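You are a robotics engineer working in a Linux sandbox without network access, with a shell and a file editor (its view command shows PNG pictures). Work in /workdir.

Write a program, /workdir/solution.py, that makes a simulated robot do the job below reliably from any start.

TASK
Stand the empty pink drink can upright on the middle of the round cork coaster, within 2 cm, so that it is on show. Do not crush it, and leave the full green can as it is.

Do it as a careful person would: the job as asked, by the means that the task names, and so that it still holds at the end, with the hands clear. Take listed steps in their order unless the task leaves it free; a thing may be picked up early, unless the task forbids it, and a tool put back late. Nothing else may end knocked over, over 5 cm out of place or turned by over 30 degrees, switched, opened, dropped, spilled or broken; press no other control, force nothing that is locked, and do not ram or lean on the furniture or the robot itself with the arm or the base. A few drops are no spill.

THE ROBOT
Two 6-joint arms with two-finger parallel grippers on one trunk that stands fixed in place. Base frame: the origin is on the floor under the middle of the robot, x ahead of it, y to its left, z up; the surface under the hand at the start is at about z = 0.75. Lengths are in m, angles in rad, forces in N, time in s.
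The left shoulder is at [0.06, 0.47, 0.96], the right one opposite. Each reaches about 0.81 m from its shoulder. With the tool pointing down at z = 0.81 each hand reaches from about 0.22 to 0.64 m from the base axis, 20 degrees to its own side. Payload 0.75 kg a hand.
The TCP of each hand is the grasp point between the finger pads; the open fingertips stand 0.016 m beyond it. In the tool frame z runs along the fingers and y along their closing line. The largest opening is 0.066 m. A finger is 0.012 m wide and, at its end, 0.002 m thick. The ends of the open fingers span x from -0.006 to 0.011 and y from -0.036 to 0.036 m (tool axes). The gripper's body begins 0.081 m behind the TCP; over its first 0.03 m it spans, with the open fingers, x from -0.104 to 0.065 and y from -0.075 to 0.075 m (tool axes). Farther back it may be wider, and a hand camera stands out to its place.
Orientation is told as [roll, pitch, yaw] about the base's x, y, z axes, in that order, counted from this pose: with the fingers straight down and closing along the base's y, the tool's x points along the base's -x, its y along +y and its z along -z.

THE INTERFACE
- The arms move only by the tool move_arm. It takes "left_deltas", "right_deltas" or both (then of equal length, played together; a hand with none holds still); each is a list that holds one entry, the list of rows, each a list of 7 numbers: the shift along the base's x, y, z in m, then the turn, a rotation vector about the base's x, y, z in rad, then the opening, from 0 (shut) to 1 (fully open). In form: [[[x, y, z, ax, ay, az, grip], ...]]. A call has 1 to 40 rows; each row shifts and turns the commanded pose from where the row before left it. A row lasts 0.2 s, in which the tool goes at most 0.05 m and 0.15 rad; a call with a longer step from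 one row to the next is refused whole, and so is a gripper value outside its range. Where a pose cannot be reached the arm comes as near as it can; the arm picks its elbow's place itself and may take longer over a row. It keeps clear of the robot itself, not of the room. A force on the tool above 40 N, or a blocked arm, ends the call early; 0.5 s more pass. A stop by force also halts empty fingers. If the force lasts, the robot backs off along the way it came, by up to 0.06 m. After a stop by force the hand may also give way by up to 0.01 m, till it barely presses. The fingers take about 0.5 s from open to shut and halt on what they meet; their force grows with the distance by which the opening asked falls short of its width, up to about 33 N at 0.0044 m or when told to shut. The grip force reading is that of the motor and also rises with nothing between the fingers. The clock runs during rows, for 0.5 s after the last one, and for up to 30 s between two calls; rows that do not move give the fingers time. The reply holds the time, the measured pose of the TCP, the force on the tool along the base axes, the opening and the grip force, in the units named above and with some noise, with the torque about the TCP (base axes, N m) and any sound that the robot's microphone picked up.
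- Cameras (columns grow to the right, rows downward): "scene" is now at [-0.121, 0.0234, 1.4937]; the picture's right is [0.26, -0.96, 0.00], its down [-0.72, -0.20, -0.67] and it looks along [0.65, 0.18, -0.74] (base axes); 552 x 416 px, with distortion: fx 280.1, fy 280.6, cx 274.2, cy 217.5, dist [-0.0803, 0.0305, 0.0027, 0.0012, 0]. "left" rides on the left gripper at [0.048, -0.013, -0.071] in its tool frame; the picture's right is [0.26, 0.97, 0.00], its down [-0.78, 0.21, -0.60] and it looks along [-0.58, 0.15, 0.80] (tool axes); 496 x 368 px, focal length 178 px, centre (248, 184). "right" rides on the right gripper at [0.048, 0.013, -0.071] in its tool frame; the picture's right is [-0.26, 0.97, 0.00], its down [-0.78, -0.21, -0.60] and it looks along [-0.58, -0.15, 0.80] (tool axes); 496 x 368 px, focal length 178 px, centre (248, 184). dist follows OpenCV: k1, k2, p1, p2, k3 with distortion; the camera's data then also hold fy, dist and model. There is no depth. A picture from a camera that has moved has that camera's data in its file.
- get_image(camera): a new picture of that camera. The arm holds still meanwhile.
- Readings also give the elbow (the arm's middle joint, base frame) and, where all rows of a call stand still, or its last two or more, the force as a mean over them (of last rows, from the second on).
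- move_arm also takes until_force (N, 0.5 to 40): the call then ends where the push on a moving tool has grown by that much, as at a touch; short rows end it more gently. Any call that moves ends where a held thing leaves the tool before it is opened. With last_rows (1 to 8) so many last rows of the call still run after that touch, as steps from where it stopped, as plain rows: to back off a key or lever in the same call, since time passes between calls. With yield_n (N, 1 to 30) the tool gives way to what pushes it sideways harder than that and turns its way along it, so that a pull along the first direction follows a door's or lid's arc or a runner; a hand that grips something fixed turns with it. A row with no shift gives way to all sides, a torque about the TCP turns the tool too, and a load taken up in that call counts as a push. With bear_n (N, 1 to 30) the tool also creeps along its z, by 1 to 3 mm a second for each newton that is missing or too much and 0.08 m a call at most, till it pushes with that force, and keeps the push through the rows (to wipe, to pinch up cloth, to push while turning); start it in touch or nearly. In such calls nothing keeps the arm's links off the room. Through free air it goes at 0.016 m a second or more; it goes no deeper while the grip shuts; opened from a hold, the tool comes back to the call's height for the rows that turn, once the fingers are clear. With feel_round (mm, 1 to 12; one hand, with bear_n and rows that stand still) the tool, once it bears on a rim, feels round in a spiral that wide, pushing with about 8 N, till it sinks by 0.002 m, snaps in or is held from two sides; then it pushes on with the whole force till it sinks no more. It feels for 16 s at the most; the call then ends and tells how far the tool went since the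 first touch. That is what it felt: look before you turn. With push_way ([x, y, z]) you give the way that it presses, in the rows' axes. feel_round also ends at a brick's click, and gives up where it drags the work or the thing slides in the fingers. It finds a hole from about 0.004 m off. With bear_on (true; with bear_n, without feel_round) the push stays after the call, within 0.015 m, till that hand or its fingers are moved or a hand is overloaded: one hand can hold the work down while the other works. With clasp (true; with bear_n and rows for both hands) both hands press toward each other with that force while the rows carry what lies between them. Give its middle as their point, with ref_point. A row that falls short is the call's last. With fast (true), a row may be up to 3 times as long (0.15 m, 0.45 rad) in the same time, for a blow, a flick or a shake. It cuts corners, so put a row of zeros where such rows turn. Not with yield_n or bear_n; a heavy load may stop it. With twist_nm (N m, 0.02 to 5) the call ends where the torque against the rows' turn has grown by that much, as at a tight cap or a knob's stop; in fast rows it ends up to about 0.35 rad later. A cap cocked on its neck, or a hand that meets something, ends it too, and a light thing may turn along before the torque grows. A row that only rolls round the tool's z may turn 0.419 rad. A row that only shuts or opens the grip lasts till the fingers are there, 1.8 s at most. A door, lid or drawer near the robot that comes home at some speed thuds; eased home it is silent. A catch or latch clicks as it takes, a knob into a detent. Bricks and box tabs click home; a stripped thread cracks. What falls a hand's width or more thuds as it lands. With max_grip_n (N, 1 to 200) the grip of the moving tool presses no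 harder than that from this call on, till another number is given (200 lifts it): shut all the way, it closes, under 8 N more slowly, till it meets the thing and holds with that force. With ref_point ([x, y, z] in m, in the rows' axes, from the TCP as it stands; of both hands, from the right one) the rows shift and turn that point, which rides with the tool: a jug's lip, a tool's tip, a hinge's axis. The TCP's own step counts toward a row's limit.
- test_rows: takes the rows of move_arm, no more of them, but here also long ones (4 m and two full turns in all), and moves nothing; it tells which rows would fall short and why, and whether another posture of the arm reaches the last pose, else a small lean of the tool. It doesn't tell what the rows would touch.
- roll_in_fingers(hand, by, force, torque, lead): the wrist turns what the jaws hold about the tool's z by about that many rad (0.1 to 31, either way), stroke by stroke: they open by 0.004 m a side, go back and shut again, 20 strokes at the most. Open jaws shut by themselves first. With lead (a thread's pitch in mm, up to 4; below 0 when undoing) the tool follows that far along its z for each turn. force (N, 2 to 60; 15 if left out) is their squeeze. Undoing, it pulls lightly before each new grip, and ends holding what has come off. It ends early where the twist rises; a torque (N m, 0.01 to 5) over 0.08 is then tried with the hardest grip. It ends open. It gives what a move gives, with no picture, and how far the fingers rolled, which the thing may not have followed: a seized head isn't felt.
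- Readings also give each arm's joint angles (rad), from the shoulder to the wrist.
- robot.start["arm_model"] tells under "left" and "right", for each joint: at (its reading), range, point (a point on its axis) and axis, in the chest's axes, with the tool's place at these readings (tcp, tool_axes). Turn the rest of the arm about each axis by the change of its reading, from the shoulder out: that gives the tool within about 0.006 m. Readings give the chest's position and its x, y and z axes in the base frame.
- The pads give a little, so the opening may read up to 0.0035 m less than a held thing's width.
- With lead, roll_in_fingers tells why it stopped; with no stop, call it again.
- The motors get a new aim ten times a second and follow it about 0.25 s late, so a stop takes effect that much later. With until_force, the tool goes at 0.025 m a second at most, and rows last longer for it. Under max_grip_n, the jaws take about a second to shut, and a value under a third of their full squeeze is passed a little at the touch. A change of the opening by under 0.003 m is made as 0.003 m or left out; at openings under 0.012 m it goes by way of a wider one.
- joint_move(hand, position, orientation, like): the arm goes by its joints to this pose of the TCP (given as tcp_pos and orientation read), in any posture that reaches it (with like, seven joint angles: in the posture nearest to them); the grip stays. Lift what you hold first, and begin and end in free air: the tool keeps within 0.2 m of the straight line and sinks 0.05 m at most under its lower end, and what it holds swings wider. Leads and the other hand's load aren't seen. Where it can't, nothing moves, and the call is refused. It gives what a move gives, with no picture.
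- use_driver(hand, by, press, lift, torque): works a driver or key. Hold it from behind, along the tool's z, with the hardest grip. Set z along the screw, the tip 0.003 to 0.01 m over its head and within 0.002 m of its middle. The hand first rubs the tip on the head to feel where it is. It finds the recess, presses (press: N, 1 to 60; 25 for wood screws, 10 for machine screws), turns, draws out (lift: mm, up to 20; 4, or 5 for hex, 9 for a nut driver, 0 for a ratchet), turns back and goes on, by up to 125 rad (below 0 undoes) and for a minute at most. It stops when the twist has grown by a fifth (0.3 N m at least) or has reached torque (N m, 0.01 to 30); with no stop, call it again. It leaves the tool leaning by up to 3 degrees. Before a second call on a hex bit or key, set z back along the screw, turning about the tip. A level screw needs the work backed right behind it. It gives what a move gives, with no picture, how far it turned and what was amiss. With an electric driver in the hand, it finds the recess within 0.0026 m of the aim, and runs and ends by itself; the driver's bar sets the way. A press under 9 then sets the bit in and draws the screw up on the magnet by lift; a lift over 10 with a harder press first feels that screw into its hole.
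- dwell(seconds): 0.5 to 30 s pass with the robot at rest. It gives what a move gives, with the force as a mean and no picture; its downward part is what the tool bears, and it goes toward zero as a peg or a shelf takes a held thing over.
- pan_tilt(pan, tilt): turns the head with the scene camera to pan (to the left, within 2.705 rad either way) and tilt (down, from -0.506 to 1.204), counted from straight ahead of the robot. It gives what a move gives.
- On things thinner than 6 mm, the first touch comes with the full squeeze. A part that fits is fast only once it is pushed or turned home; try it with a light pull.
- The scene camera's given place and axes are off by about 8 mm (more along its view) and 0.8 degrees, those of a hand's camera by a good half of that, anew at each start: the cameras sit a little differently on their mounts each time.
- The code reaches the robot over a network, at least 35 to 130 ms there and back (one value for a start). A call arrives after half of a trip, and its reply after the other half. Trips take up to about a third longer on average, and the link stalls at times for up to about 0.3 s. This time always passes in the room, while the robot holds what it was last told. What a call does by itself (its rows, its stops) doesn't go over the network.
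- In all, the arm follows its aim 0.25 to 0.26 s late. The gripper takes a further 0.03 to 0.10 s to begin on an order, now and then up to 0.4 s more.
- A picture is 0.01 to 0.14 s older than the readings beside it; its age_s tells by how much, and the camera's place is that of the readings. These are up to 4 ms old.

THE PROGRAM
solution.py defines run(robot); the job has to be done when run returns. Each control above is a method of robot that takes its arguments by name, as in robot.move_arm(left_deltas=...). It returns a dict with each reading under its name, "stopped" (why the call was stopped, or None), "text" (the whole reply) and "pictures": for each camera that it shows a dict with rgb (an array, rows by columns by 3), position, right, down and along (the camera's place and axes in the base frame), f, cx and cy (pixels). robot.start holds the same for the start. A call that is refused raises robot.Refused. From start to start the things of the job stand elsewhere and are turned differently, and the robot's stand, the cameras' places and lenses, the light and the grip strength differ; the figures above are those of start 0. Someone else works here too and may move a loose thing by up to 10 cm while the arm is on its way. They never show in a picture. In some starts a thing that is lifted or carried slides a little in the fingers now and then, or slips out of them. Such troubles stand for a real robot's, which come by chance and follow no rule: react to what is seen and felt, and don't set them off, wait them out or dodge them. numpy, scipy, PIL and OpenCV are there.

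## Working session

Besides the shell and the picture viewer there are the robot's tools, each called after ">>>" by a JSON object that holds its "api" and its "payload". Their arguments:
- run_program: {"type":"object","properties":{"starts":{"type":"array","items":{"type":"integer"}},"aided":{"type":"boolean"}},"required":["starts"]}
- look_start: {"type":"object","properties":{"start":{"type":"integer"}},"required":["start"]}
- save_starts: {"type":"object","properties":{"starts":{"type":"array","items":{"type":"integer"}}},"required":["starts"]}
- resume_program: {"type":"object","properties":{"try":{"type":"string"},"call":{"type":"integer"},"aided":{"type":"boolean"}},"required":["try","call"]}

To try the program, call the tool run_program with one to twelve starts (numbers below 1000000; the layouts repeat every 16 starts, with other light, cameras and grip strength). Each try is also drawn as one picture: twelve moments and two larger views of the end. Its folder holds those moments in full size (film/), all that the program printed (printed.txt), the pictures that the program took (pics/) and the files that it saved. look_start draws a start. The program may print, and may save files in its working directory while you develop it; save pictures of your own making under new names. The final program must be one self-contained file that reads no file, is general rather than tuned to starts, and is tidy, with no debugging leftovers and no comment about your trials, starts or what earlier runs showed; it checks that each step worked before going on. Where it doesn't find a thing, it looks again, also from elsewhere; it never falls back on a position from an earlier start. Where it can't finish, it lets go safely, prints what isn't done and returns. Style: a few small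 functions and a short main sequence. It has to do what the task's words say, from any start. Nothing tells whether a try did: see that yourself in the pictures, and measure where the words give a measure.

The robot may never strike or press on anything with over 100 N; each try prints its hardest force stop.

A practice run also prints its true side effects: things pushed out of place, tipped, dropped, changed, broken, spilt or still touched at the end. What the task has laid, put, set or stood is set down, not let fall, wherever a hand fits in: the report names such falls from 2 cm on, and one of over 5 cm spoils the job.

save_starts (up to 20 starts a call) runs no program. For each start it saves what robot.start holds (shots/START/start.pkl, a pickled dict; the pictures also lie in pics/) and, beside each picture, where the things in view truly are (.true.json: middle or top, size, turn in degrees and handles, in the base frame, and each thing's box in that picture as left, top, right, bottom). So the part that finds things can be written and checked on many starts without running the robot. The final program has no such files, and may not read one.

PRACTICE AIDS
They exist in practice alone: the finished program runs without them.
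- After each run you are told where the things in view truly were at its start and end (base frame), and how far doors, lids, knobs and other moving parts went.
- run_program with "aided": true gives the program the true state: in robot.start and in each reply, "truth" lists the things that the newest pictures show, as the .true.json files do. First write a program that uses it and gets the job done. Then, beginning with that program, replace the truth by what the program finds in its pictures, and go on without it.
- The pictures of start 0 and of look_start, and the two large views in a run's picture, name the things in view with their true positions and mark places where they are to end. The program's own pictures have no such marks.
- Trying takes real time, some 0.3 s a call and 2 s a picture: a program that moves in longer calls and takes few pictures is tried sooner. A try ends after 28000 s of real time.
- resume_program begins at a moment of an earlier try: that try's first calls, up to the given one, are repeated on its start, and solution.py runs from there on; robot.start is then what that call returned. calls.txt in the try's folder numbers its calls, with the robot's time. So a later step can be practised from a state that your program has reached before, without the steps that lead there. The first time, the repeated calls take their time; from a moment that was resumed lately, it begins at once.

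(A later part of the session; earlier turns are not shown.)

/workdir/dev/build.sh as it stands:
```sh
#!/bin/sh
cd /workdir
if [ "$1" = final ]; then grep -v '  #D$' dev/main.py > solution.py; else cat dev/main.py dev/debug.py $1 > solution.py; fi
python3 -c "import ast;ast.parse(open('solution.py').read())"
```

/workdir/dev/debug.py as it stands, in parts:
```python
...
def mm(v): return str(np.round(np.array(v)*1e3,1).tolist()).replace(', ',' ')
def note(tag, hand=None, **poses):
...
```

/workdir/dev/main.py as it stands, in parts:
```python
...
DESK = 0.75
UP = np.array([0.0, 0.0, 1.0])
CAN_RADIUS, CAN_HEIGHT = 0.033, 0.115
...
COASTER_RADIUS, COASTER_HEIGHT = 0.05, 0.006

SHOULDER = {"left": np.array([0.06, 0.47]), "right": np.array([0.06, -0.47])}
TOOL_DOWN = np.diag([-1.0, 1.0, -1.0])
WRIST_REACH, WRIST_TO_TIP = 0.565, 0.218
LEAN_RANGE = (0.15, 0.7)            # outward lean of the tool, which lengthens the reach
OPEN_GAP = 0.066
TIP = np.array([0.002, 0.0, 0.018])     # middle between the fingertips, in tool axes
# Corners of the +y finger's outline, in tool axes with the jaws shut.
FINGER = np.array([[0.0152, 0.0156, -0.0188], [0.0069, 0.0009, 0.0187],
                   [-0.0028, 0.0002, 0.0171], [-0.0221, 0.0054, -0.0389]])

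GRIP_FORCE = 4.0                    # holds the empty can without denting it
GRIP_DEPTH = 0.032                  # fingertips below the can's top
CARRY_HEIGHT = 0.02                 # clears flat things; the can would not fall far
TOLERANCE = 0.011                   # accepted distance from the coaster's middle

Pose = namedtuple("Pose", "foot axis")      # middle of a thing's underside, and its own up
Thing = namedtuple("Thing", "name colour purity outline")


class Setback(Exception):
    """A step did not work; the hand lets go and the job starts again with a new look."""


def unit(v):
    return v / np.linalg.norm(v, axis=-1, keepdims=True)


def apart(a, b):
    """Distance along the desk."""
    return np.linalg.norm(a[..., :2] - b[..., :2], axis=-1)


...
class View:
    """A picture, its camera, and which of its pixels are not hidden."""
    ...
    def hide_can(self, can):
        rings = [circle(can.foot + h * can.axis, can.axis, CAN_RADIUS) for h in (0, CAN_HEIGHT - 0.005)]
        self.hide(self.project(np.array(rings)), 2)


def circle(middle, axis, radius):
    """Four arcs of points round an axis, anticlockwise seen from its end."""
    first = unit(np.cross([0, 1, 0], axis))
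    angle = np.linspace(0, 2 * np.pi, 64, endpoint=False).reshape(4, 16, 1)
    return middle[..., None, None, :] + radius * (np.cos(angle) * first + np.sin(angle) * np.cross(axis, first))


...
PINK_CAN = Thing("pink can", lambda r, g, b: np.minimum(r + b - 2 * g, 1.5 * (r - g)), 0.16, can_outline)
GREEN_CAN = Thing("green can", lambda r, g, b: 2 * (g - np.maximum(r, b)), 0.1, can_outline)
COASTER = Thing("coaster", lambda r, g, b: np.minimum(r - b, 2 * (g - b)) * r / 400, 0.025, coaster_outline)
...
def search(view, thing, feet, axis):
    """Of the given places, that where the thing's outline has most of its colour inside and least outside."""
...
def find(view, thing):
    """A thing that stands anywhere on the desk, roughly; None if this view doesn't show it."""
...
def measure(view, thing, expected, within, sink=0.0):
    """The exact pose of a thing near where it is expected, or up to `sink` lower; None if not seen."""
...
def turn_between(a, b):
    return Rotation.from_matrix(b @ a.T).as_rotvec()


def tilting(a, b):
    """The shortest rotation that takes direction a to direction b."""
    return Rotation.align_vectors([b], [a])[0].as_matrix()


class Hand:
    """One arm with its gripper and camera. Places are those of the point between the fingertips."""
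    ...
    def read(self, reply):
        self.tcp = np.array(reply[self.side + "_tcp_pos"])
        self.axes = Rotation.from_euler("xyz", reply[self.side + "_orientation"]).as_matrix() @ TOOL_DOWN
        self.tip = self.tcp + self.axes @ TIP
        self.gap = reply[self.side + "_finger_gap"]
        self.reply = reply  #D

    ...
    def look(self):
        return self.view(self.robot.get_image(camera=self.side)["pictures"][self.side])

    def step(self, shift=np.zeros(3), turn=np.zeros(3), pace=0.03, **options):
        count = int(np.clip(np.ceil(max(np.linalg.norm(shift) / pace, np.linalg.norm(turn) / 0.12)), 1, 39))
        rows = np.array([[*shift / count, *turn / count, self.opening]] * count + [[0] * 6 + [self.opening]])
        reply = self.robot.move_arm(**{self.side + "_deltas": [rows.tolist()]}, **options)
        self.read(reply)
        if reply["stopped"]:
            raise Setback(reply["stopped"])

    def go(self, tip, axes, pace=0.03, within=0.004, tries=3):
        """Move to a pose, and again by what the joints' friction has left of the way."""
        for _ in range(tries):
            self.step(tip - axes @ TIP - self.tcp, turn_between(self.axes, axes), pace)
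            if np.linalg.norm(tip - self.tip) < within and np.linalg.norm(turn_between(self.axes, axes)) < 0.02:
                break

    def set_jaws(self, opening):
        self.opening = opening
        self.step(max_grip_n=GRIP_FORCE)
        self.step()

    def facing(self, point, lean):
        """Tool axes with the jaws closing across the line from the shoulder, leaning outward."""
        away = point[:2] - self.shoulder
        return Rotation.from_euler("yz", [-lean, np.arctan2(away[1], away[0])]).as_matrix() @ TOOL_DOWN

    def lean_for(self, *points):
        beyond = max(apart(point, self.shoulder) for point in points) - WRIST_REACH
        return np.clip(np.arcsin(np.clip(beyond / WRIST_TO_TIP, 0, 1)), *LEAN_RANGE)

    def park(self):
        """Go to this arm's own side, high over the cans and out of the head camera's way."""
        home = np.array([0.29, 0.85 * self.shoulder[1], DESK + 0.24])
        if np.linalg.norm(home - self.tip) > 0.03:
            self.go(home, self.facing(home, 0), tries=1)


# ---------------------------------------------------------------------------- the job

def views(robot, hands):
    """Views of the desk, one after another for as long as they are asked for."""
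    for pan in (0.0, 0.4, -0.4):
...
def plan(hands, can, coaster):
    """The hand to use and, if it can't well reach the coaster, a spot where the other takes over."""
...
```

```bash
cd /workdir && cut -c1-175 runs/008_start4/log.txt; sed -n 1,3p runs/008_start4/calls.txt; tail -5 runs/008_start4/calls.txt
```

```text
survey can=[299.5 144.0 750.0] coaster=[434.2 288.5 750.0] green=[408.0 -72.0 750.0] | cal 0.78 [-2.0 -2.5 7.3];cal 0.94 [-0.9 4.8 3.8];pink can 0.66 0.84;coaster 1.00 0.89;gr
straddle 0 can=[315.8 138.4 754.1]/[-2.1 1.6] off(x -50.8 y 9.3 d -63.5) gap 66.0/0.1 F[-6 12 -2] t10 TRUE[310 147 807] 0 | cal 0.99 [-2.0 -2.6 7.6];pink can 0.63 0.89
straddle 1 can=[313.3 138.2 753.4]/[-1.7 1.4] off(x -5.4 y 0.4 d -33.6) gap 66.0/0.0 F[-8 11 0] t12 TRUE[310 147 807] 0 | cal 0.99 [-2.0 -2.5 7.6];pink can 0.47 0.89
straddle 2 can=[312.9 138.6 753.7]/[-1.8 1.4] off(x 1.4 y -1.0 d -11.2) gap 66.0/0.0 F[-1 3 2] t16 TRUE[310 147 807] 0 | cal 0.99 [-1.9 -2.5 7.6];pink can 0.53 0.89
straddle 3 can=[312.6 138.8 752.6]/[-1.7 1.1] off(x -0.3 y 0.8 d 1.5) gap 66.0/0.1 F[-1 0 4] t20 TRUE[310 147 807] 0 | cal 0.99 [-1.9 -2.5 7.6];pink can 0.57 0.86
straddle 3 can=[312.7 138.5 752.2]/[-1.7 1.4] off(x -1.4 y 0.1 d 3.5) gap 66.0/0.1 F[-7 11 0] t24 TRUE[310 147 807] 0 | cal 0.99 [-2.0 -2.5 7.7];pink can 0.57 0.84
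straddle 4 can=[312.2 138.8 751.2]/[-1.6 1.2] off(x 4.0 y 0.6 d 12.5) gap 66.0/0.0 F[0 -3 6] t26 TRUE[310 147 807] 0 | cal 0.99 [-2.0 -2.6 7.7];pink can 0.58 0.88
straddle 5 can=[311.4 138.8 750.5]/[-1.5 1.2] off(x 0.2 y -0.1 d 30.5) gap 66.0/0.0 F[2 -2 7] t28 TRUE[310 147 807] 0 | cal 0.99 [-2.0 -2.6 7.7];pink can 0.68 0.95
opened gap 66.0/0.1 F[0 -1 6] t30 TRUE[310 147 807] 0 | 
risen gap 66.0/0.0 F[0 0 -10] t33 TRUE[310 147 807] 0 | 
risen gap 66.0/0.0 F[0 -1 -10] t36 TRUE[310 147 807] 0 | 
OFF 0.002 0.01 can=[313.1 138.4 753.1]/[-1.8 1.3] off(x -1.5 y -3.0 d -8.5) gap 66.0/0.0 F[-6 7 1] t40 TRUE[310 147 807] 0 | cal 0.99 [-2.0 -2.6 7.7];pink can 0.48 0.84;cal 0.
OFF 0.002 0 can=[312.8 138.4 752.6]/[-1.8 1.3] off(x -0.7 y -3.0 d 1.5) gap 66.0/0.0 F[4 -3 5] t44 TRUE[310 147 807] 0 | cal 0.99 [-1.9 -2.5 7.7];pink can 0.57 0.91
OFF 0.002 -0.008 can=[312.5 138.3 752.2]/[-1.7 1.3] off(x 1.4 y -2.0 d 5.4) gap 66.0/0.1 F[1 1 7] t46 TRUE[310 147 807] 0 | cal 0.99 [-1.9 -2.5 7.7];pink can 0.54 0.89
OFF 0.002 -0.017 can=[313.7 138.8 751.4]/[-1.7 1.3] off(x 1.4 y -0.6 d 14.3) gap 66.0/0.0 F[1 -3 6] t47 TRUE[311 147 808] 0 | cal 1.00 [-1.9 -2.5 7.8];pink can 0.58 0.91
OFF 0.002 -0.032 can=[314.3 140.7 750.6]/[-1.7 1.2] off(x -0.7 y -0.2 d 30.8) gap 66.0/0.1 F[-1 -1 5] t49 TRUE[312 149 808] 0 | cal 1.00 [-1.9 -2.6 7.8];pink can 0.71 0.97
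opened gap 66.0/0.0 F[-2 0 5] t52 TRUE[312 149 808] 0 | 
risen gap 66.0/0.0 F[2 0 -8] t54 TRUE[312 149 808] 0 | 
risen gap 66.0/0.0 F[-1 0 -9] t57 TRUE[312 149 807] 0 | 
straddle 0 can=[318.1 139.2 753.6]/[-1.9 1.5] off(x -34.5 y -0.2 d -72.4) gap 66.0/0.0 F[12 -12 0] t58 TRUE[312 149 807] 0 | cal 1.00 [-1.9 -2.5 7.8];pink can 0.42 0.84;cal 1.
straddle 1 can=[316.2 139.9 753.5]/[-1.8 1.4] off(x -2.8 y 0.1 d -33.3) gap 66.0/0.2 F[-10 11 -1] t61 TRUE[312 149 807] 0 | cal 1.00 [-1.9 -2.6 7.8];pink can 0.47 0.88
straddle 2 can=[315.6 140.0 752.0]/[-1.8 1.2] off(x 1.3 y -0.5 d -13.5) gap 66.0/0.0 F[0 -2 5] t64 TRUE[312 149 807] 0 | cal 1.00 [-1.9 -2.6 7.8];pink can 0.51 0.88
straddle 3 can=[315.0 140.4 751.8]/[-1.7 1.2] off(x 0.2 y -0.2 d 3.1) gap 66.0/0.0 F[1 -3 7] t69 TRUE[312 149 807] 0 | cal 1.00 [-1.9 -2.6 7.7];pink can 0.57 0.91
straddle 4 can=[314.8 140.4 751.2]/[-1.7 1.2] off(x -0.1 y -0.1 d 15.5) gap 66.0/0.0 F[2 -2 6] t70 TRUE[312 149 807] 0 | cal 1.00 [-1.9 -2.5 7.8];pink can 0.63 0.91
straddle 5 can=[314.1 140.7 750.6]/[-1.6 1.3] off(x 0.6 y 0.0 d 31.2) gap 66.0/0.2 F[2 -2 7] t73 TRUE[312 149 807] 0 | cal 1.00 [-1.9 -2.5 7.8];pink can 0.68 0.93
opened gap 66.0/0.1 F[0 1 5] t75 TRUE[312 149 807] 0 | 
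risen gap 66.0/0.1 F[1 0 -10] t78 TRUE[313 148 807] 0 | 
risen gap 66.0/0.0 F[1 0 -9] t80 TRUE[313 148 807] 0 | 
OFF 0.0035 0.01 can=[316.0 139.4 753.4]/[-1.7 1.4] off(x -0.4 y -4.0 d -12.6) gap 66.0/0.1 F[-3 4 4] t85 TRUE[313 148 807] 0 | cal 1.00 [-1.9 -2.6 7.8];pink can 0.47 0.86;cal 
OFF 0.0035 0 can=[315.6 139.1 751.9]/[-1.6 1.5] off(x 0.0 y -4.4 d -2.0) gap 66.0/0.1 F[-3 5 3] t87 TRUE[313 148 807] 0 | cal 1.00 [-1.9 -2.5 7.7];pink can 0.54 0.86
OFF 0.0035 -0.008 can=[315.5 139.3 751.9]/[-1.7 1.3] off(x 2.1 y -3.9 d 4.1) gap 66.0/0.0 F[2 -2 7] t88 TRUE[313 148 807] 0 | cal 1.00 [-1.9 -2.5 7.7];pink can 0.54 0.91
OFF 0.0035 -0.017 can=[317.5 140.3 750.6]/[-1.6 1.4] off(x 0.3 y -0.8 d 13.0) gap 66.0/0.0 F[1 -3 6] t90 TRUE[315 149 807] 0 | cal 1.00 [-1.9 -2.5 7.8];pink can 0.57 0.86
OFF 0.0035 -0.032 can=[317.1 141.1 750.1]/[-1.6 1.3] off(x 0.7 y -0.5 d 28.9) gap 66.0/0.1 F[2 -2 7] t92 TRUE[315 149 807] 0 | cal 1.00 [-1.9 -2.5 7.7];pink can 0.66 0.93
opened gap 66.0/0.0 F[0 -2 6] t94 TRUE[315 149 808] 0 | 
risen gap 66.0/0.1 F[-1 0 -10] t97 TRUE[315 150 807] 0 | 
risen gap 66.0/0.0 F[0 0 -9] t100 TRUE[315 150 807] 0 | 
straddle 0 can=[320.8 140.1 754.3]/[-2.0 1.6] off(x -33.9 y 0.8 d -70.6) gap 66.0/0.1 F[9 -12 -2] t101 TRUE[315 150 807] 0 | cal 1.00 [-1.8 -2.5 7.7];pink can 0.47 0.84;cal 1.
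straddle 1 can=[319.0 140.6 753.1]/[-1.8 1.4] off(x -4.1 y -0.9 d -34.5) gap 66.0/0.0 F[-8 12 -1] t104 TRUE[315 150 807] 0 | cal 1.00 [-1.9 -2.5 7.7];pink can 0.46 0.84
straddle 2 can=[318.6 140.7 752.5]/[-1.8 1.4] off(x 0.8 y -0.7 d -12.8) gap 66.0/0.1 F[2 -2 6] t107 TRUE[315 150 807] 0 | cal 1.00 [-1.8 -2.5 7.7];pink can 0.52 0.89
straddle 3 can=[318.2 141.3 751.2]/[-1.8 1.2] off(x -0.4 y 0.3 d 2.6) gap 66.0/0.0 F[-5 3 2] t111 TRUE[315 150 807] 0 | cal 1.00 [-1.8 -2.5 7.7];pink can 0.57 0.88
straddle 4 can=[318.0 141.7 751.0]/[-1.6 1.2] off(x 2.2 y -0.9 d 14.6) gap 66.0/0.0 F[2 -2 6] t113 TRUE[316 150 807] 0 | cal 1.00 [-1.9 -2.5 7.8];pink can 0.57 0.86
straddle 5 can=[318.0 142.0 750.3]/[-1.6 1.3] off(x -0.4 y -0.6 d 30.7) gap 66.0/0.1 F[1 -1 7] t115 TRUE[316 150 807] 0 | cal 1.00 [-1.8 -2.5 7.8];pink can 0.68 0.95
opened gap 66.0/0.0 F[0 1 5] t118 TRUE[316 150 807] 0 | 
risen gap 66.0/0.0 F[0 -1 -8] t120 TRUE[316 150 807] 0 | 
risen gap 66.0/0.2 F[0 0 -10] t123 TRUE[316 150 807] 0 | 
OFF -0.005 0.01 can=[318.8 141.2 752.0]/[-1.8 1.2] off(x -1.7 y 4.5 d -8.4) gap 66.0/0.1 F[-5 8 2] t128 TRUE[316 150 807] 0 | cal 1.00 [-1.8 -2.5 7.8];pink can 0.54 0.88;cal 1
OFF -0.005 0 can=[318.5 141.6 752.4]/[-1.8 1.3] off(x 0.4 y 5.3 d 1.4) gap 66.0/0.1 F[0 -1 2] t131 TRUE[316 150 807] 0 | cal 1.00 [-1.9 -2.5 7.7];pink can 0.54 0.92
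OFF -0.005 -0.008 can=[318.2 141.6 751.3]/[-1.5 1.2] off(x 0.8 y 3.7 d 4.1) gap 66.0/0.1 F[-2 1 4] t132 TRUE[316 150 807] 0 | cal 1.00 [-1.8 -2.5 7.7];pink can 0.57 0.89
OFF -0.005 -0.017 can=[316.6 140.5 751.4]/[-1.6 1.3] off(x 2.7 y 1.7 d 12.8) gap 66.0/0.0 F[2 -2 6] t134 TRUE[315 149 807] 0 | cal 1.00 [-1.9 -2.5 7.7];pink can 0.65 0.88
OFF -0.005 -0.032 can=[315.4 140.0 750.8]/[-1.6 1.3] off(x 0.4 y 0.7 d 29.7) gap 66.0/0.0 F[2 -2 6] t136 TRUE[314 148 807] 0 | cal 1.00 [-1.8 -2.5 7.8];pink can 0.70 0.93
opened gap 66.0/0.1 F[1 0 7] t139 TRUE[314 148 808] 0 | 
risen gap 66.0/0.0 F[0 1 -10] t141 TRUE[313 148 807] 0 | 
risen gap 66.0/0.1 F[1 0 -10] t144 TRUE[313 148 807] 0 | 
straddle 0 can=[318.8 137.8 754.3]/[-2.0 1.7] off(x -33.6 y 2.5 d -70.4) gap 66.0/0.0 F[9 -13 -2] t146 TRUE[313 148 807] 0 | cal 1.00 [-1.9 -2.5 7.7];pink can 0.38 0.84;cal 1.
straddle 1 can=[317.1 138.7 753.0]/[-1.7 1.5] off(x -3.2 y -1.5 d -35.7) gap 66.0/0.0 F[-8 10 -1] t148 TRUE[313 148 807] 0 | cal 1.00 [-1.9 -2.5 7.7];pink can 0.45 0.86
straddle 2 can=[316.1 139.4 752.0]/[-1.7 1.2] off(x 0.1 y 0.1 d -13.4) gap 66.0/0.0 F[2 -4 5] t152 TRUE[313 148 807] 0 | cal 1.00 [-1.9 -2.5 7.7];pink can 0.52 0.89
straddle 3 can=[315.7 139.3 751.2]/[-1.7 1.3] off(x -0.7 y -1.1 d 3.0) gap 66.0/0.0 F[-1 2 2] t155 TRUE[313 148 807] 0 | cal 1.00 [-1.9 -2.5 7.7];pink can 0.57 0.89
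straddle 3 can=[315.6 139.3 750.9]/[-1.7 1.2] off(x 0.4 y 0.2 d 3.1) gap 66.0/0.1 F[5 -4 2] t159 TRUE[313 148 807] 0 | cal 1.00 [-1.9 -2.5 7.7];pink can 0.58 0.91
straddle 4 can=[315.5 139.3 751.3]/[-1.6 1.3] off(x 2.1 y 1.5 d 9.6) gap 66.0/0.1 F[1 -2 6] t161 TRUE[313 148 807] 0 | cal 1.00 [-1.8 -2.5 7.7];pink can 0.59 0.91
straddle 5 can=[314.1 139.2 750.1]/[-1.6 1.3] off(x -0.6 y 0.1 d 31.6) gap 66.0/0.1 F[2 -3 6] t163 TRUE[312 147 807] 0 | cal 1.00 [-1.8 -2.5 7.7];pink can 0.68 0.93
FORCE 2 can=[314.0 139.1 750.0]/[-1.6 1.3] off(x -1.1 y 0.1 d 31.9) gap 64.0/2.8 F[-2 3 4] t167 TRUE[312 147 807] 0 | pink can 0.68 0.95
[]
FORCE 4 can=[314.0 139.2 749.7]/[-1.5 1.3] off(x -1.2 y 0.1 d 31.9) gap 64.0/2.5 F[-3 3 4] t171 TRUE[312 148 807] 0 | pink can 0.69 0.93
[]
FORCE 6 can=[314.1 139.6 749.4]/[-1.4 1.3] off(x -1.3 y 0.2 d 31.8) gap 63.3/6.0 F[-2 4 5] t175 TRUE[312 148 807] 0 | pink can 0.71 0.91
[]
FORCE 8 can=[314.3 139.8 749.6]/[-1.5 1.3] off(x -1.3 y 0.2 d 32.0) gap 63.3/6.1 F[-2 3 5] t179 TRUE[312 148 807] 0 | pink can 0.71 0.93
[]
FORCE 11 can=[314.3 140.1 749.3]/[-1.5 1.2] off(x -1.4 y 0.3 d 31.8) gap 63.0/9.6 F[-3 3 4] t182 TRUE[312 148 807] 0 | pink can 0.72 0.92
[]
FORCE 15 can=[314.9 139.5 748.4]/[-1.3 1.1] off(x -1.6 y 0.4 d 30.9) gap 62.5/13.2 F[3 -4 8] t186 TRUE[313 147 807] 0 | pink can 0.72 0.93
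[]
FORCE 20 can=[314.8 139.5 748.6]/[-1.4 1.1] off(x -1.6 y 0.3 d 31.2) gap 62.5/16.2 F[-1 1 4] t190 TRUE[313 148 807] 0 | pink can 0.71 0.95
[]
FORCE 30 can=[316.3 139.0 741.3]/[-0.4 0.7] off(x -4.4 y 1.9 d 23.9) gap 59.0/24.3 F[-1 1 4] t194 TRUE[313 148 807] 0 | pink can 0.67 0.90
[]
opened gap 66.0/0.1 F[-1 0 1] t196 TRUE[313 148 807] 0 | 
risen gap 66.0/0.1 F[0 0 -10] t199 TRUE[313 148 807] 0 | 
risen gap 66.0/0.1 F[2 -3 -8] t202 TRUE[313 148 807] 0 | 
1 2.0 s move_arm
2 6.0 s move_arm
3 7.3 s pan_tilt
186 196.3 s move_arm
187 197.7 s move_arm
188 199.1 s move_arm
189 201.6 s move_arm
190 201.7 s get_image
```

View /workdir/runs/008_start4/film.png

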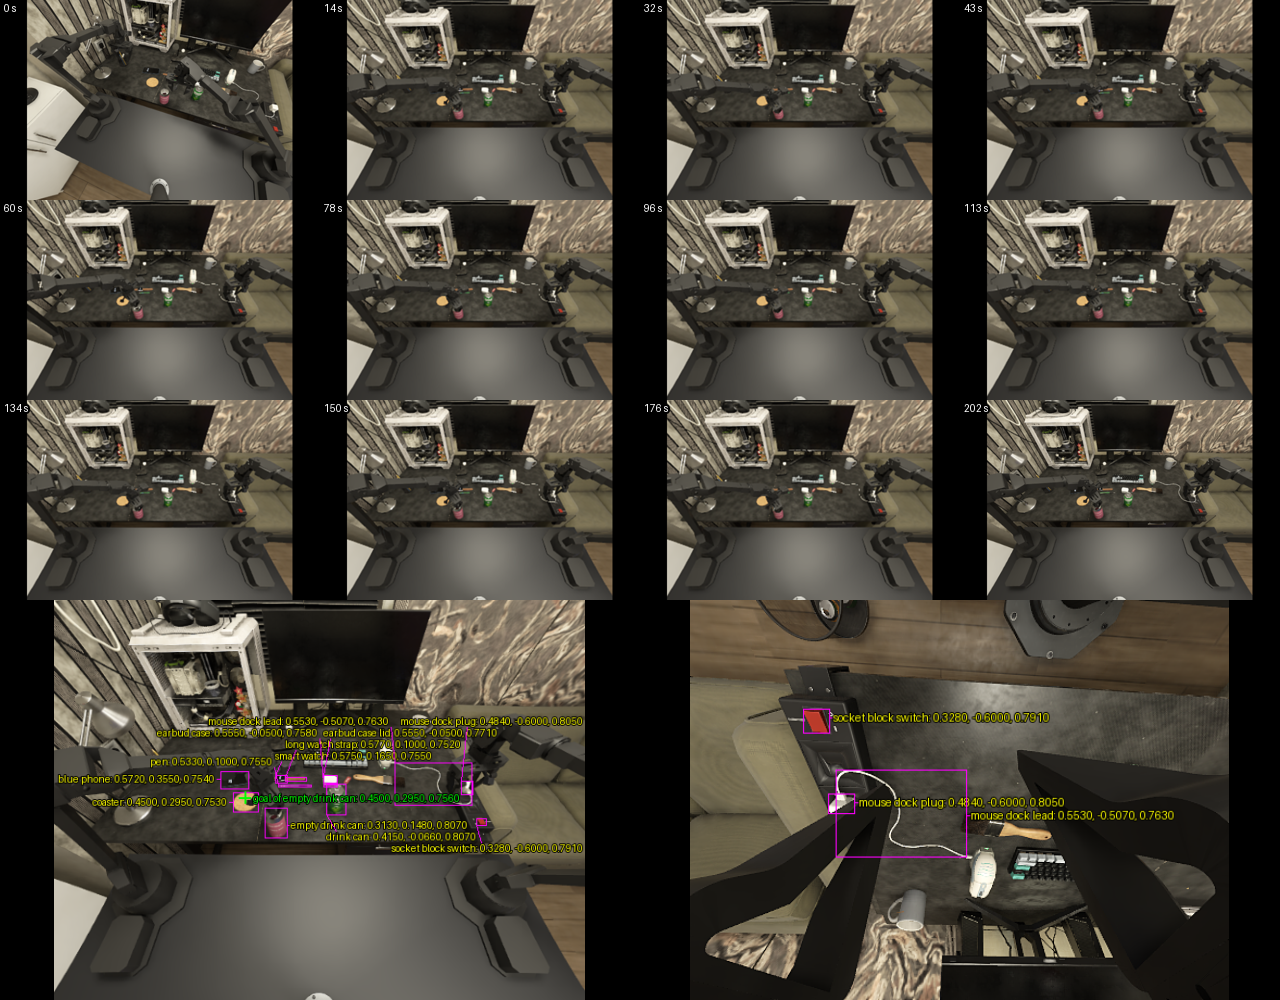

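```bash
cd /workdir && cat dev/test_scene.py; ls shots/0 shots/0/pics; python3 - <<'EOF'
import json,glob
f=sorted(glob.glob('shots/5/pics/*.true.json'))
print(f)
d=json.load(open(f[-1]))
print(type(d), (d if isinstance(d,list) else list(d.items()))[:3])
EOF
```

```text
import sys,pickle,json,glob,time
exec(open('dev/main.py').read()+open('dev/debug.py').read())
for d in sorted(glob.glob('shots/*'),key=lambda p:int(p[6:])):
    st=pickle.load(open(d+'/start.pkl','rb'));v=View(st['pictures']['scene']);th={}
    for c in['scene','left','right']:
        for t in json.load(open(f'{d}/pics/000_{c}.true.json'))['things']:
            if 'centre' in t: th[t['name']]=np.array(t['centre'])
    o=d;t0=time.time()
    for T,n in[(PINK_CAN,'empty drink can'),(COASTER,'coaster'),(GREEN_CAN,'drink can')]:
        LOG.clear();f=find(v,T)
        o+=f' | {None if f is None else mm((f.foot-th[n])[:2]) if n in th else "?"} {LOG[0][-9:]}'
    class R: start=st
    LOG.clear();Hand(R,'right');print(o,LOG,'%.1fs'%(time.time()-t0))
shots/0:
pics
start.pkl

shots/0/pics:
000_left.json
000_left.png
000_left.true.json
000_right.json
000_right.png
000_right.true.json
000_scene.json
000_scene.png
000_scene.true.json
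['shots/5/pics/000_left.true.json', 'shots/5/pics/000_right.true.json', 'shots/5/pics/000_scene.true.json']
<class 'dict'> [('time_s', 0.0), ('things', [{'name': 'empty drink can', 'centre': [0.486, -0.107, 0.807], 'size': [0.066, 0.064, 0.115], 'yaw': 105.0, 'tilt': 0, 'foot_top_z': [0.75, 0.865], 'box': [351, 194, 377, 226]}, {'name': 'coaster', 'top': [0.435, 0.193, 0.756], 'size': [0.08, 0.08], 'yaw': 19.0}, {'name': 'coaster', 'centre': [0.435, 0.193, 0.753], 'size': [0.1, 0.1, 0.006], 'yaw': 19.0, 'tilt': 0, 'foot_top_z': [0.75, 0.756], 'box': [266, 198, 292, 218]}, {'name': 'drink can', 'centre': [0.396, -0.2, 0.807], 'size': [0.066, 0.066, 0.115], 'yaw': -90.0, 'tilt': 0, 'foot_top_z': [0.75, 0.865], 'box': [373, 220, 404, 253]}, {'name': 'pen', 'centre': [0.583, 0.1, 0.755], 'size': [0.142, 0.012, 0.01], 'yaw': -88.0, 'tilt': 0, 'foot_top_z': [0.75, 0.76], 'box': [296, 183, 329, 191]}, {'name': 'buckle watch strap', 'centre': [0.623, 0.218, 0.752], 'moves': 'turns', 'axis': [-1.0, -0.03, 0.0], 'pivot': [0.624, 0.188, 0.752], 'now': 0.9, 'shut_open': [-20.0, 75.0], 'box': [279, 171, 295, 177]}, {'name': 'smart watch', 'centre': [0.625, 0.165, 0.755], 'size': [0.037, 0.043, 0.01], 'yaw': 2.0, 'tilt': 0, 'foot_top_z': [0.75, 0.76], 'box': [293, 172, 306, 181]}, {'name': 'blue phone', 'centre': [0.622, 0.355, 0.754], 'size': [0.071, 0.147, 0.008], 'yaw': 11.0, 'tilt': 0, 'foot_top_z': [0.75, 0.758], 'box': [240, 160, 275, 175]}, {'name': 'long watch strap', 'centre': [0.627, 0.1, 0.752], 'moves': 'turns', 'axis': [1.0, 0.03, 0.0], 'pivot': [0.626, 0.141, 0.752], 'now': 0.8, 'shut_open': [-20.0, 75.0], 'box': [305, 176, 325, 184]}])]
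```

```bash
cd /workdir && cat > dev/layouts.py <<'EOF'
import sys,pickle,json,glob,time
exec(open('dev/main.py').read()+open('dev/debug.py').read())
img=np.full((4*300,4*400,3),255,np.uint8)
for i in range(16):
    d=f'shots/{i}';st=pickle.load(open(d+'/start.pkl','rb'));th={}
    for c in['scene','left','right']:
        for t in json.load(open(f'{d}/pics/000_{c}.true.json'))['things']:
            if 'centre' in t: th[t['name']]=t
    ox,oy=(i%4)*400,(i//4)*300
    P=lambda p:(int(ox+200-p[1]*380),int(oy+330-p[0]*380))
    cv2.rectangle(img,(ox,oy),(ox+399,oy+299),(200,200,200))
    for n,t in th.items():
        c=np.array(t['centre'])
        if abs(c[1])>0.5 or c[0]>0.8: continue
        if n in('empty drink can','drink can','coaster'):
            cv2.circle(img,P(c),int(t['size'][0]*190),{'e':(200,0,255),'d':(0,160,0),'c':(0,140,220)}[n[0]],2)
        elif 'size' in t:
            a=np.radians(t['yaw']);R=np.array([[np.cos(a),-np.sin(a)],[np.sin(a),np.cos(a)]])
            q=[P(c[:2]+R@(np.array(s)*t['size'][:2])/2) for s in((1,1),(1,-1),(-1,-1),(-1,1))]
            cv2.polylines(img,[np.array(q)],True,(0,0,0));cv2.putText(img,'%d'%((t['foot_top_z'][1]-.75)*1e3),P(c),0,0.35,(255,0,0))
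    class H:
        def __init__(s,n): s.side=n;s.shoulder=SHOULDER[n]
    can=Pose(np.array(th['empty drink can']['centre']),UP);co=Pose(np.array(th['coaster']['centre']),UP)
    h,spot=plan([H('left'),H('right')],can,co)
    cv2.line(img,P(can.foot),P(co.foot),(150,150,150))
    if spot is not None: cv2.circle(img,P(spot),12,(255,0,0))
    cv2.putText(img,f'{i} {h.side} tipz {st["left_tcp_pos"][2]:.2f} {st["right_tcp_pos"][2]:.2f}',(ox+5,oy+15),0,0.5,(0,0,0))
cv2.imwrite('dev/layouts.png',img)
EOF
python3 dev/layouts.py
```

```text
(no output)
```

View /workdir/dev/layouts.png

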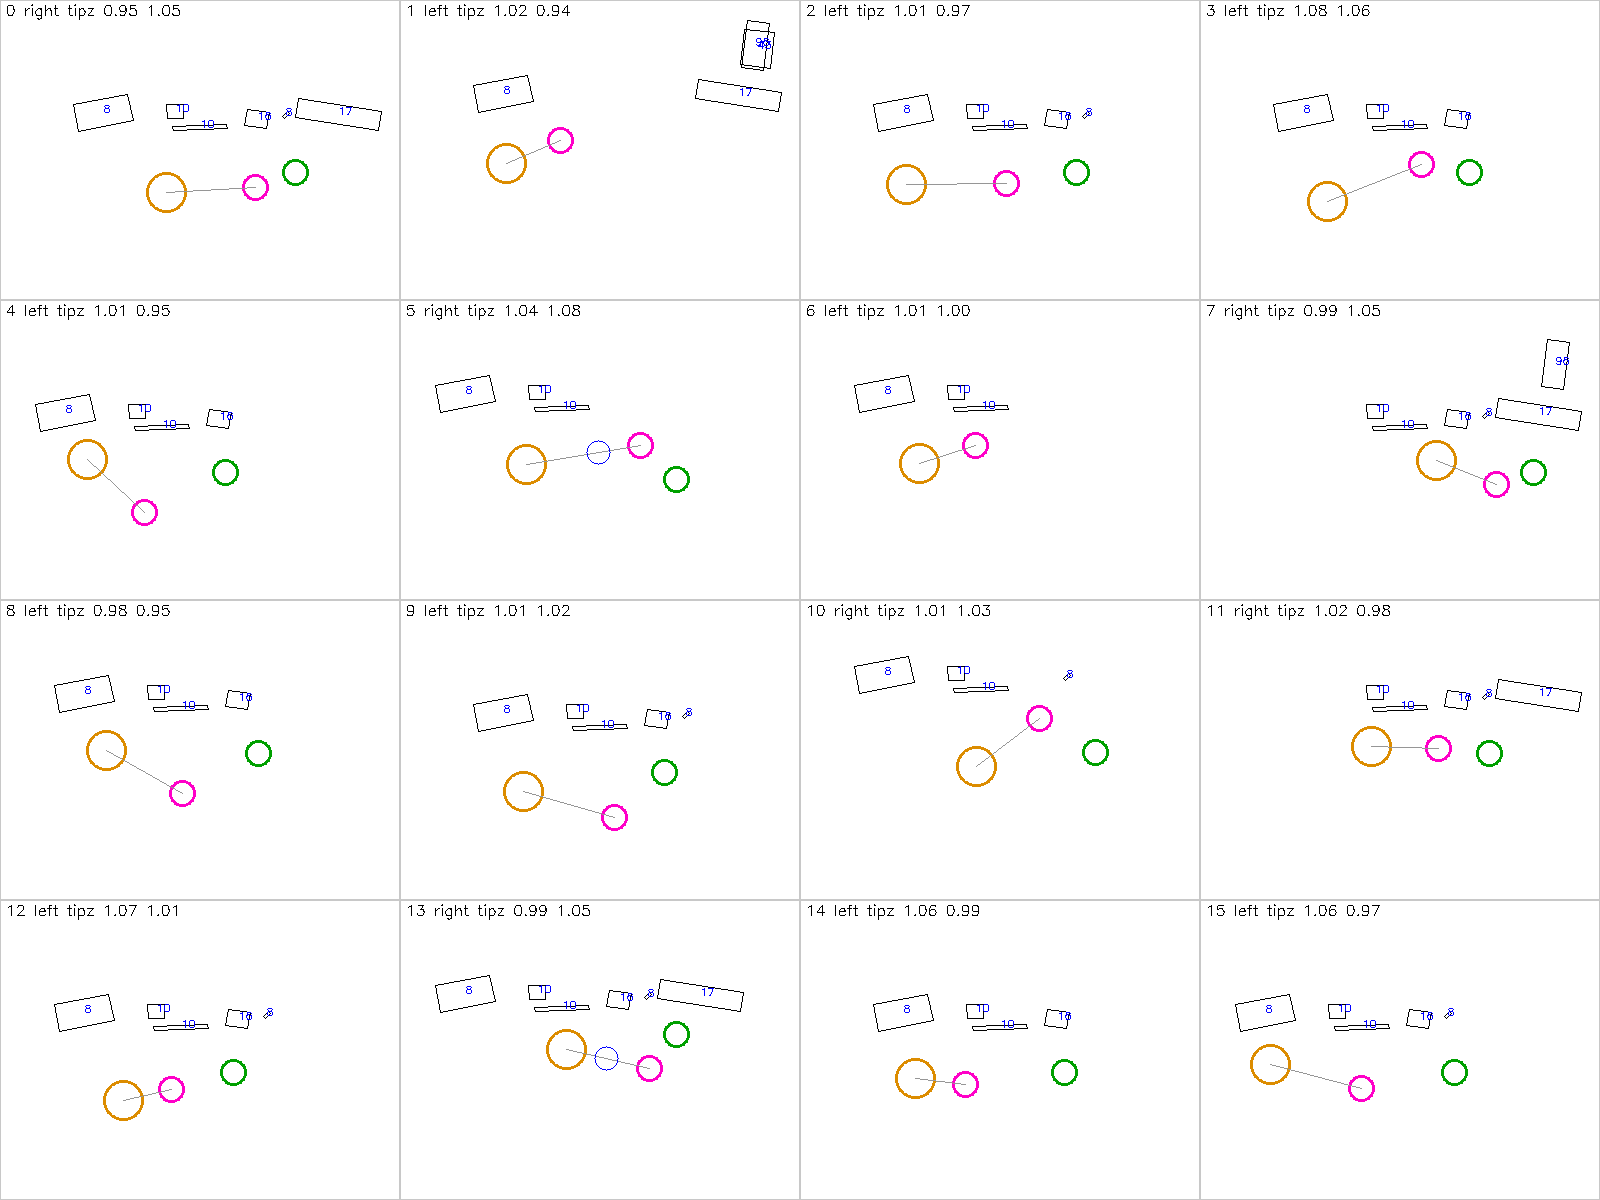

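```bash
cd /workdir && cp dev/main.py dev/main_v1.py && python3 - <<'EOF'
s=open('dev/main.py').read()
a=s.index('SHOULDER = {'); b=s.index('Pose = namedtuple')
s=s[:a]+'''SHOULDER = {"left": np.array([0.06, 0.47]), "right": np.array([0.06, -0.47])}
WRIST_REACH, WRIST_TO_TIP = 0.55, 0.218
TOOL_DOWN = np.diag([-1.0, 1.0, -1.0])
# Ways to hold the tool: leaning outward, which lengthens the reach, and turned off the line from the shoulder.
LEAN, TURN = np.reshape(np.meshgrid(np.arange(0.15, 0.81, 0.05), [0, -0.4, 0.4, -0.8, 0.8]), (2, -1))
ATTITUDES = Rotation.from_euler("yz", np.c_[-LEAN, TURN]).as_matrix() @ TOOL_DOWN

# The gripper in tool axes: the middle between its tips, the +y finger's corners with the jaws shut,
# and the points of fingers and camera that stand out most with the jaws open.
TIP = np.array([0.002, 0.0, 0.018])
FINGER = np.array([[0.0152, 0.0156, -0.0188], [0.0069, 0.0009, 0.0187],
                   [-0.0028, 0.0002, 0.0171], [-0.0221, 0.0054, -0.0389]])
BULGES = np.array([[x, side * y, z] for side in (1, -1) for x, y, z in
                   [(0.015, 0.05, -0.019), (-0.015, 0.05, -0.019), (0.02, 0.065, -0.05), (0.064, 0.02, -0.058)]])
OPEN_GAP, LEAST_HELD_GAP = 0.066, 0.058

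GRIP_FORCE = 4.0                    # holds the empty can without denting it
GRIP_DEPTH, LEAST_DEPTH = 0.032, 0.02       # fingertips below the can's top
CARRY_HEIGHT = 0.018                # clears flat things; the can would not fall far
TOLERANCE = 0.011                   # accepted distance from the coaster's middle

'''+s[b:]
a=s.index('    def step(self')
s=s[:a]+'''    def step(self, shift=np.zeros(3), turn=np.zeros(3), pace=0.03, **options):
        """Shift and turn the tool, `pace` metres a row; tell whether that ran to its end."""
        count = int(np.clip(np.ceil(max(np.linalg.norm(shift) / pace, np.linalg.norm(turn) / 0.12)), 1, 39))
        rows = np.array([[*shift / count, *turn / count, self.opening]] * count + [[0] * 6 + [self.opening]])
        reply = self.robot.move_arm(**{self.side + "_deltas": [rows.tolist()]}, **options)
        self.read(reply)
        if reply["stopped"]: print('SETBACK stop:', reply["stopped"])  #D
        return not reply["stopped"]

    def go(self, tip, axes, pace=0.03, within=0.004, tries=3):
        """Move to a pose, and again by what the joints' friction has left of the way; False if stopped."""
        for _ in range(tries):
            if not self.step(tip - axes @ TIP - self.tcp, turn_between(self.axes, axes), pace):
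                return False
            if np.linalg.norm(tip - self.tip) < within and np.linalg.norm(turn_between(self.axes, axes)) < 0.02:
                break
        return True

    def set_jaws(self, opening):
        self.opening = opening
        self.step(max_grip_n=GRIP_FORCE)
        self.step()

    def holds(self):
        return self.opening == 0 and self.gap > LEAST_HELD_GAP

    def bearing(self, point):
        """The turn about the vertical from straight ahead to the line from the shoulder to a point."""
        away = point[:2] - self.shoulder
        return Rotation.from_euler("z", np.arctan2(away[1], away[0])).as_matrix()

    def overreach(self, point, attitude):
        """By how much the arm would be stretched beyond ease with its fingertips at a point."""
        wrist = point - WRIST_TO_TIP * (self.bearing(point) @ attitude)[..., 2]
        return np.maximum(apart(wrist, self.shoulder) - WRIST_REACH, 0)

    def park(self):
        """Go to this arm's own side, high over the cans and out of the head camera's way."""
        home = np.array([0.29, 0.85 * self.shoulder[1], DESK + 0.24])
        if np.linalg.norm(home - self.tip) > 0.03:
            self.go(home, self.bearing(home) @ TOOL_DOWN, tries=1)


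# ---------------------------------------------------------------------------- planning

def views(robot, hands):
    """Views of the desk, one after another for as long as they are asked for."""
    for pan in (0.0, 0.4, -0.4):
        robot.pan_tilt(pan=pan, tilt=0.95)
        yield View(robot.get_image(camera="scene")["pictures"]["scene"])
    for hand in hands:
        yield hand.look()


def survey(robot, hands):
    """Park the hands; find the pink can, the coaster and, if it is there, the green can."""
    for hand in hands:
        hand.park()
    can = coaster = green = None
    for view in views(robot, hands):
        can_here = find(view, PINK_CAN)
        if can_here:
            view.hide_can(can_here)
        can, coaster, green = can or can_here, coaster or find(view, COASTER), green or find(view, GREEN_CAN)
        note('survey', can=can, coaster=coaster, green=green)  #D
        if can and coaster and green:
            break
    if not (can and coaster):
        raise Setback("no standing pink can was found" if coaster else "the coaster was not found")
    return can, coaster, green


def best_attitude(hand, green, *feet):
    """The least awkward way for a hand to hold the can at all these places: (awkwardness, attitude)."""
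    cost = LEAN + 0.15 * np.abs(TURN)
    for foot in feet:
        tip = foot + (CAN_HEIGHT - GRIP_DEPTH) * UP
        cost = cost + 20 * hand.overreach(tip, ATTITUDES)
        if green:
            bulges = tip + (BULGES - TIP) @ (hand.bearing(tip) @ ATTITUDES).swapaxes(1, 2)
            room = np.maximum(apart(bulges, green.foot) - CAN_RADIUS, bulges[..., 2] - DESK - CAN_HEIGHT)
            cost = cost + 20 * np.maximum(0.022 - room.min(1), 0)
    return cost.min(), ATTITUDES[cost.argmin()]


def plan(hands, can, coaster, green):
    """The hand, its attitude and, if it can't well reach the coaster, a spot where the other takes over."""
    choices = []
    for hand, other in (hands, hands[::-1]):
        choices.append((*best_attitude(hand, green, can.foot, coaster.foot), hand, None))
        for spot in np.linspace(can.foot, coaster.foot, 20):
            if apart(spot, coaster.foot) > COASTER_RADIUS + CAN_RADIUS + 0.015 and apart(spot, can.foot) > 0.04:
                first, attitude = best_attitude(hand, green, can.foot, spot)
                second = best_attitude(other, green, spot, coaster.foot)[0]
                choices.append((max(first, second) + 0.1 * (first + second) + 0.15, attitude, hand, spot))
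    cost, attitude, hand, spot = min(choices, key=lambda choice: choice[0])
    print('PLAN', hand.side, 'cost %.2f' % cost, 'lean/turn', Rotation.from_matrix(attitude @ TOOL_DOWN).as_euler('yzx')[:2].round(2), spot if spot is None else mm(spot))  #D
    return hand, attitude, spot


# ---------------------------------------------------------------------------- the job

def depth(hand, can):
    """How far below the can's top the fingertips are."""
    return CAN_HEIGHT - (hand.tip - can.foot) @ can.axis


def straddle(hand, can, attitude):
    """Bring the open fingers down on both sides of the can's wall, looking before each step."""
    # Height of the fingertips over the can's top, and the sideways miss allowed before going lower.
    stages = [(0.07, 0.03), (0.035, 0.006), (0.012, 0.003), (-0.002, 0.0016), (-0.017, 0.003), (-GRIP_DEPTH, 0.003)]
    stage = 0
    for _ in range(20):
        height, allowed = stages[stage]
        axes = tilting(UP, can.axis) @ hand.bearing(can.foot) @ attitude
        behind = max(height - 0.03, 0) * axes[:, 0]         # from behind, the wall is seen better
        if not hand.go(can.foot + (CAN_HEIGHT + height) * can.axis + behind, axes, 0.03 if height > 0.02 else 0.004,
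                       within=max(allowed, 0.002), tries=2 if -0.01 < height < 0.05 else 1):
            raise Setback("the hand was stopped on its way to the can")
        before, can = can, measure(hand.look(), PINK_CAN, can, 0.14)
        note('straddle %d' % stage, hand, can=can)  #D
        if can is None or apart(can.foot, before.foot) > (0.045 if stage == 0 else 0.015):
            raise Setback("the can is no longer where it was")
        ahead, aside, _ = (can.foot + (CAN_HEIGHT - depth(hand, can)) * can.axis - hand.tip) @ hand.axes
        if abs(aside) < allowed and stage < len(stages) - 1:
            stage += 1
        elif abs(aside) < allowed and abs(ahead) < 0.004 and depth(hand, can) > GRIP_DEPTH - 0.005:
            return can
    raise Setback("the fingers could not be lined up with the can")


def grip(hand, can):
    """Shut the jaws gently; return where the can then is."""
    hand.set_jaws(0.0)
    can = measure(hand.look(), PINK_CAN, can, 0.01)
    note('shut', hand, can=can)  #D
    if not (can and hand.holds()):
        raise Setback("the fingers did not take hold of the can")
    return can


def move_can(hand, can, aim, pace, **accuracy):
    """Move the held can to a pose. Return where it then is, the view of it, and whether all went well."""
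    held = Pose((can.foot - hand.tip) @ hand.axes, can.axis @ hand.axes)
    axes = hand.bearing(aim.foot) @ hand.bearing(can.foot).T @ tilting(can.axis, aim.axis) @ hand.axes
    arrived = hand.go(aim.foot - axes @ held.foot, axes, pace, **accuracy)
    if not arrived:
        hand.step()
    view = hand.look()
    expected = Pose(hand.tip + hand.axes @ held.foot, hand.axes @ held.axis)
    seen = measure(view, PINK_CAN, expected, 0.01, 0.025)
    note('held', hand, can=seen, aim=aim)  #D
    if not hand.holds():
        raise Setback("the can has slipped out of the fingers")
    can = seen or expected
    view.hide_can(can)
    return can, view, arrived and seen is not None and depth(hand, can) > LEAST_DEPTH


def next_stop(start, goal, green):
    """The next point on the way, which bends round the green can."""
    way = (goal - start) * [1, 1, 0]
    stop = start + way * min(1, 0.05 / max(np.linalg.norm(way), 1e-6))
    if green and apart(stop, green.foot) < min(0.1, apart(goal, green.foot)):
        stop = stop + unit((stop - green.foot) * [1, 1, 0]) * (0.1 - apart(stop, green.foot))
    return stop


def carry(hand, can, attitude, coaster, spot, green):
    """Carry the can low over the desk to the coaster, or to the given spot, while the hold is good.

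    Returns where the can is and where it is to be set down.
    """
    desk, upright, stop = can.foot[2], can.axis, can.foot
    for _ in range(20):
        can, view, well = move_can(hand, can, Pose(np.r_[stop[:2], desk + CARRY_HEIGHT], upright), 0.01, tries=2)
        seen = measure(view, COASTER, Pose(np.r_[coaster.foot[:2], desk], upright), 0.14)
        note('coaster', coaster=seen)  #D
        if seen and apart(seen.foot, can.foot) < 0.12:
            desk = seen.foot[2]
        coaster = seen or coaster
        goal = coaster.foot if spot is None else spot
        stop = next_stop(can.foot, goal, green)
        if not well or apart(can.foot, goal) < 0.005 or hand.overreach(stop, attitude) > 0.025:
            break
    place = goal if apart(can.foot, goal) < 0.005 else can.foot
    on_coaster = apart(place, coaster.foot) < COASTER_RADIUS + CAN_RADIUS - 0.005
    return can, Pose(np.r_[place[:2], desk + COASTER_HEIGHT * on_coaster], upright)


def set_down(hand, can, place):
    """Lower the can slowly until it stands."""
    can, _, _ = move_can(hand, can, Pose(place.foot + 0.005 * UP, place.axis), 0.004, within=0.003, tries=2)
    move_can(hand, can, Pose(place.foot - 0.002 * UP, place.axis), 0.002, within=0.003, tries=2)


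def let_go(hand):
    """Open the jaws and draw them back, clear of the cans."""
    hand.set_jaws(1.0)
    note('opened', hand)  #D
    tip, axes = hand.tip, hand.axes
    for back in (0.015, 0.08):
        hand.go(tip - back * axes[:, 2], axes, 0.006, tries=2)
        note('risen', hand)  #D


def run(robot):
    hands = [Hand(robot, side) for side in SHOULDER]
    for rounds_left in reversed(range(9)):
        hand, trouble = None, "the can is not on the middle of the coaster"
        try:
            can, coaster, green = survey(robot, hands)
            if apart(can.foot, coaster.foot) < TOLERANCE:
                print("The pink can stands on the middle of the coaster.")
                return
            if rounds_left:
                hand, attitude, spot = plan(hands, can, coaster, green)
                can = grip(hand, straddle(hand, can, attitude))
                set_down(hand, *carry(hand, can, attitude, coaster, spot, green))
        except (Setback, robot.Refused) as setback:
            trouble = str(setback)
            print('SETBACK', trouble)  #D
        if hand:
            let_go(hand)
    print("Not done:", trouble)
'''
open('dev/main.py','w').write(s)
EOF
cat > dev/plans.py <<'EOF'
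import sys,pickle,json,glob,time
exec(open('dev/main.py').read()+open('dev/debug.py').read())
class H(Hand):
    def __init__(s,n): s.side=n;s.shoulder=SHOULDER[n]
for i in range(16):
    d=f'shots/{i}';th={}
    for c in['scene','left','right']:
        for t in json.load(open(f'{d}/pics/000_{c}.true.json'))['things']:
            if 'centre' in t: th[t['name']]=Pose(np.r_[t['centre'][:2],DESK],UP)
    t0=time.time();print(i,end=' ')
    hs=[H('left'),H('right')]
    h,a,spot=plan(hs,th['empty drink can'],th['coaster'],th.get('drink can'))
    if spot is not None: print('   then',end=' ');plan(hs,Pose(spot,UP),th['coaster'],th.get('drink can'))
print(time.time()-t0)
EOF
python3 dev/plans.py
```

```text
0 PLAN right cost 0.33 lean/turn [-0.15  0.  ] [367.2 -22.9 750.0]
   then PLAN left cost 0.15 lean/turn [-0.15  0.  ] None
1 PLAN left cost 0.15 lean/turn [-0.15  0.  ] None
2 PLAN left cost 0.19 lean/turn [-0.15  0.  ] None
3 PLAN right cost 0.39 lean/turn [-0.2  0. ] [409.9 9.3 750.0]
   then PLAN left cost 0.15 lean/turn [-0.15  0.  ] None
4 PLAN left cost 0.15 lean/turn [-0.15  0.  ] None
5 PLAN right cost 0.62 lean/turn [-0.3  0. ] [469.9 -12.3 750.0]
   then PLAN left cost 0.40 lean/turn [-0.4  0. ] None
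6 PLAN left cost 0.20 lean/turn [-0.2  0. ] None
7 PLAN right cost 0.21 lean/turn [-0.15  0.4 ] None
8 PLAN left cost 0.15 lean/turn [-0.15  0.  ] None
9 PLAN left cost 0.15 lean/turn [-0.15  0.  ] None
10 PLAN right cost 0.50 lean/turn [-0.45  0.  ] None
11 PLAN right cost 0.73 lean/turn [-0.3  0. ] [479.1 -27.1 750.0]
   then PLAN left cost 0.50 lean/turn [-0.5  0. ] None
12 PLAN left cost 0.15 lean/turn [-0.15  0.  ] None
13 PLAN right cost 0.56 lean/turn [-0.25  0.  ] [450.3 -16.3 750.0]
   then PLAN left cost 0.35 lean/turn [-0.35  0.  ] None
14 PLAN left cost 0.15 lean/turn [-0.15  0.  ] None
15 PLAN left cost 0.15 lean/turn [-0.15  0.  ] None
0.004719734191894531
```

```bash
cd /workdir && sed -i 's/0.1 \* (first + second) + 0.15, attitude/0.1 * (first + second) + 0.25, attitude/' dev/main.py && python3 dev/plans.py | grep -c then; dev/build.sh
cat > dev/report.py <<'EOF'
import sys,glob,re,os
# one line per run: rounds, setbacks, time
for d in sorted(glob.glob('runs/*')):
    n=int(os.path.basename(d)[:3])
    if not(int(sys.argv[1])<=n<=int(sys.argv[2])): continue
    L=open(d+'/log.txt').read().splitlines() if os.path.exists(d+'/log.txt') else []
    tr=[list(map(int,m.groups())) for l in L for m in [re.search(r'TRUE\[(-?\d+) (-?\d+) (-?\d+)\] (\d+)',l)] if m]
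    F=[sum(int(x)**2 for x in m.groups())**.5 for l in L for m in [re.search(r'F\[(-?\d+) (-?\d+) (-?\d+)\]',l)] if m]
    sv=[l for l in L if l.startswith('survey')]
    m=re.search(r'can=\[(\S+) (\S+) \S+ coaster=\[(\S+) (\S+)',sv[-1]) if sv else None
    last='(%.1f %.1f)'%(float(m[1])-float(m[3]),float(m[2])-float(m[4])) if m else None
    print(os.path.basename(d),'plans',sum(l.startswith('PLAN') for l in L),'straddle',sum(l.startswith('straddle') for l in L),'held',sum(l.startswith('held') for l in L),
      'cNone',sum('coaster coaster=None' in l for l in L),'maxtilt',max([t[3] for t in tr],default=None),'maxF %.0f'%max(F,default=0),'scene',last,[l[8:40] for l in L if l.startswith('SETBACK')])
EOF
```

```text
2
```

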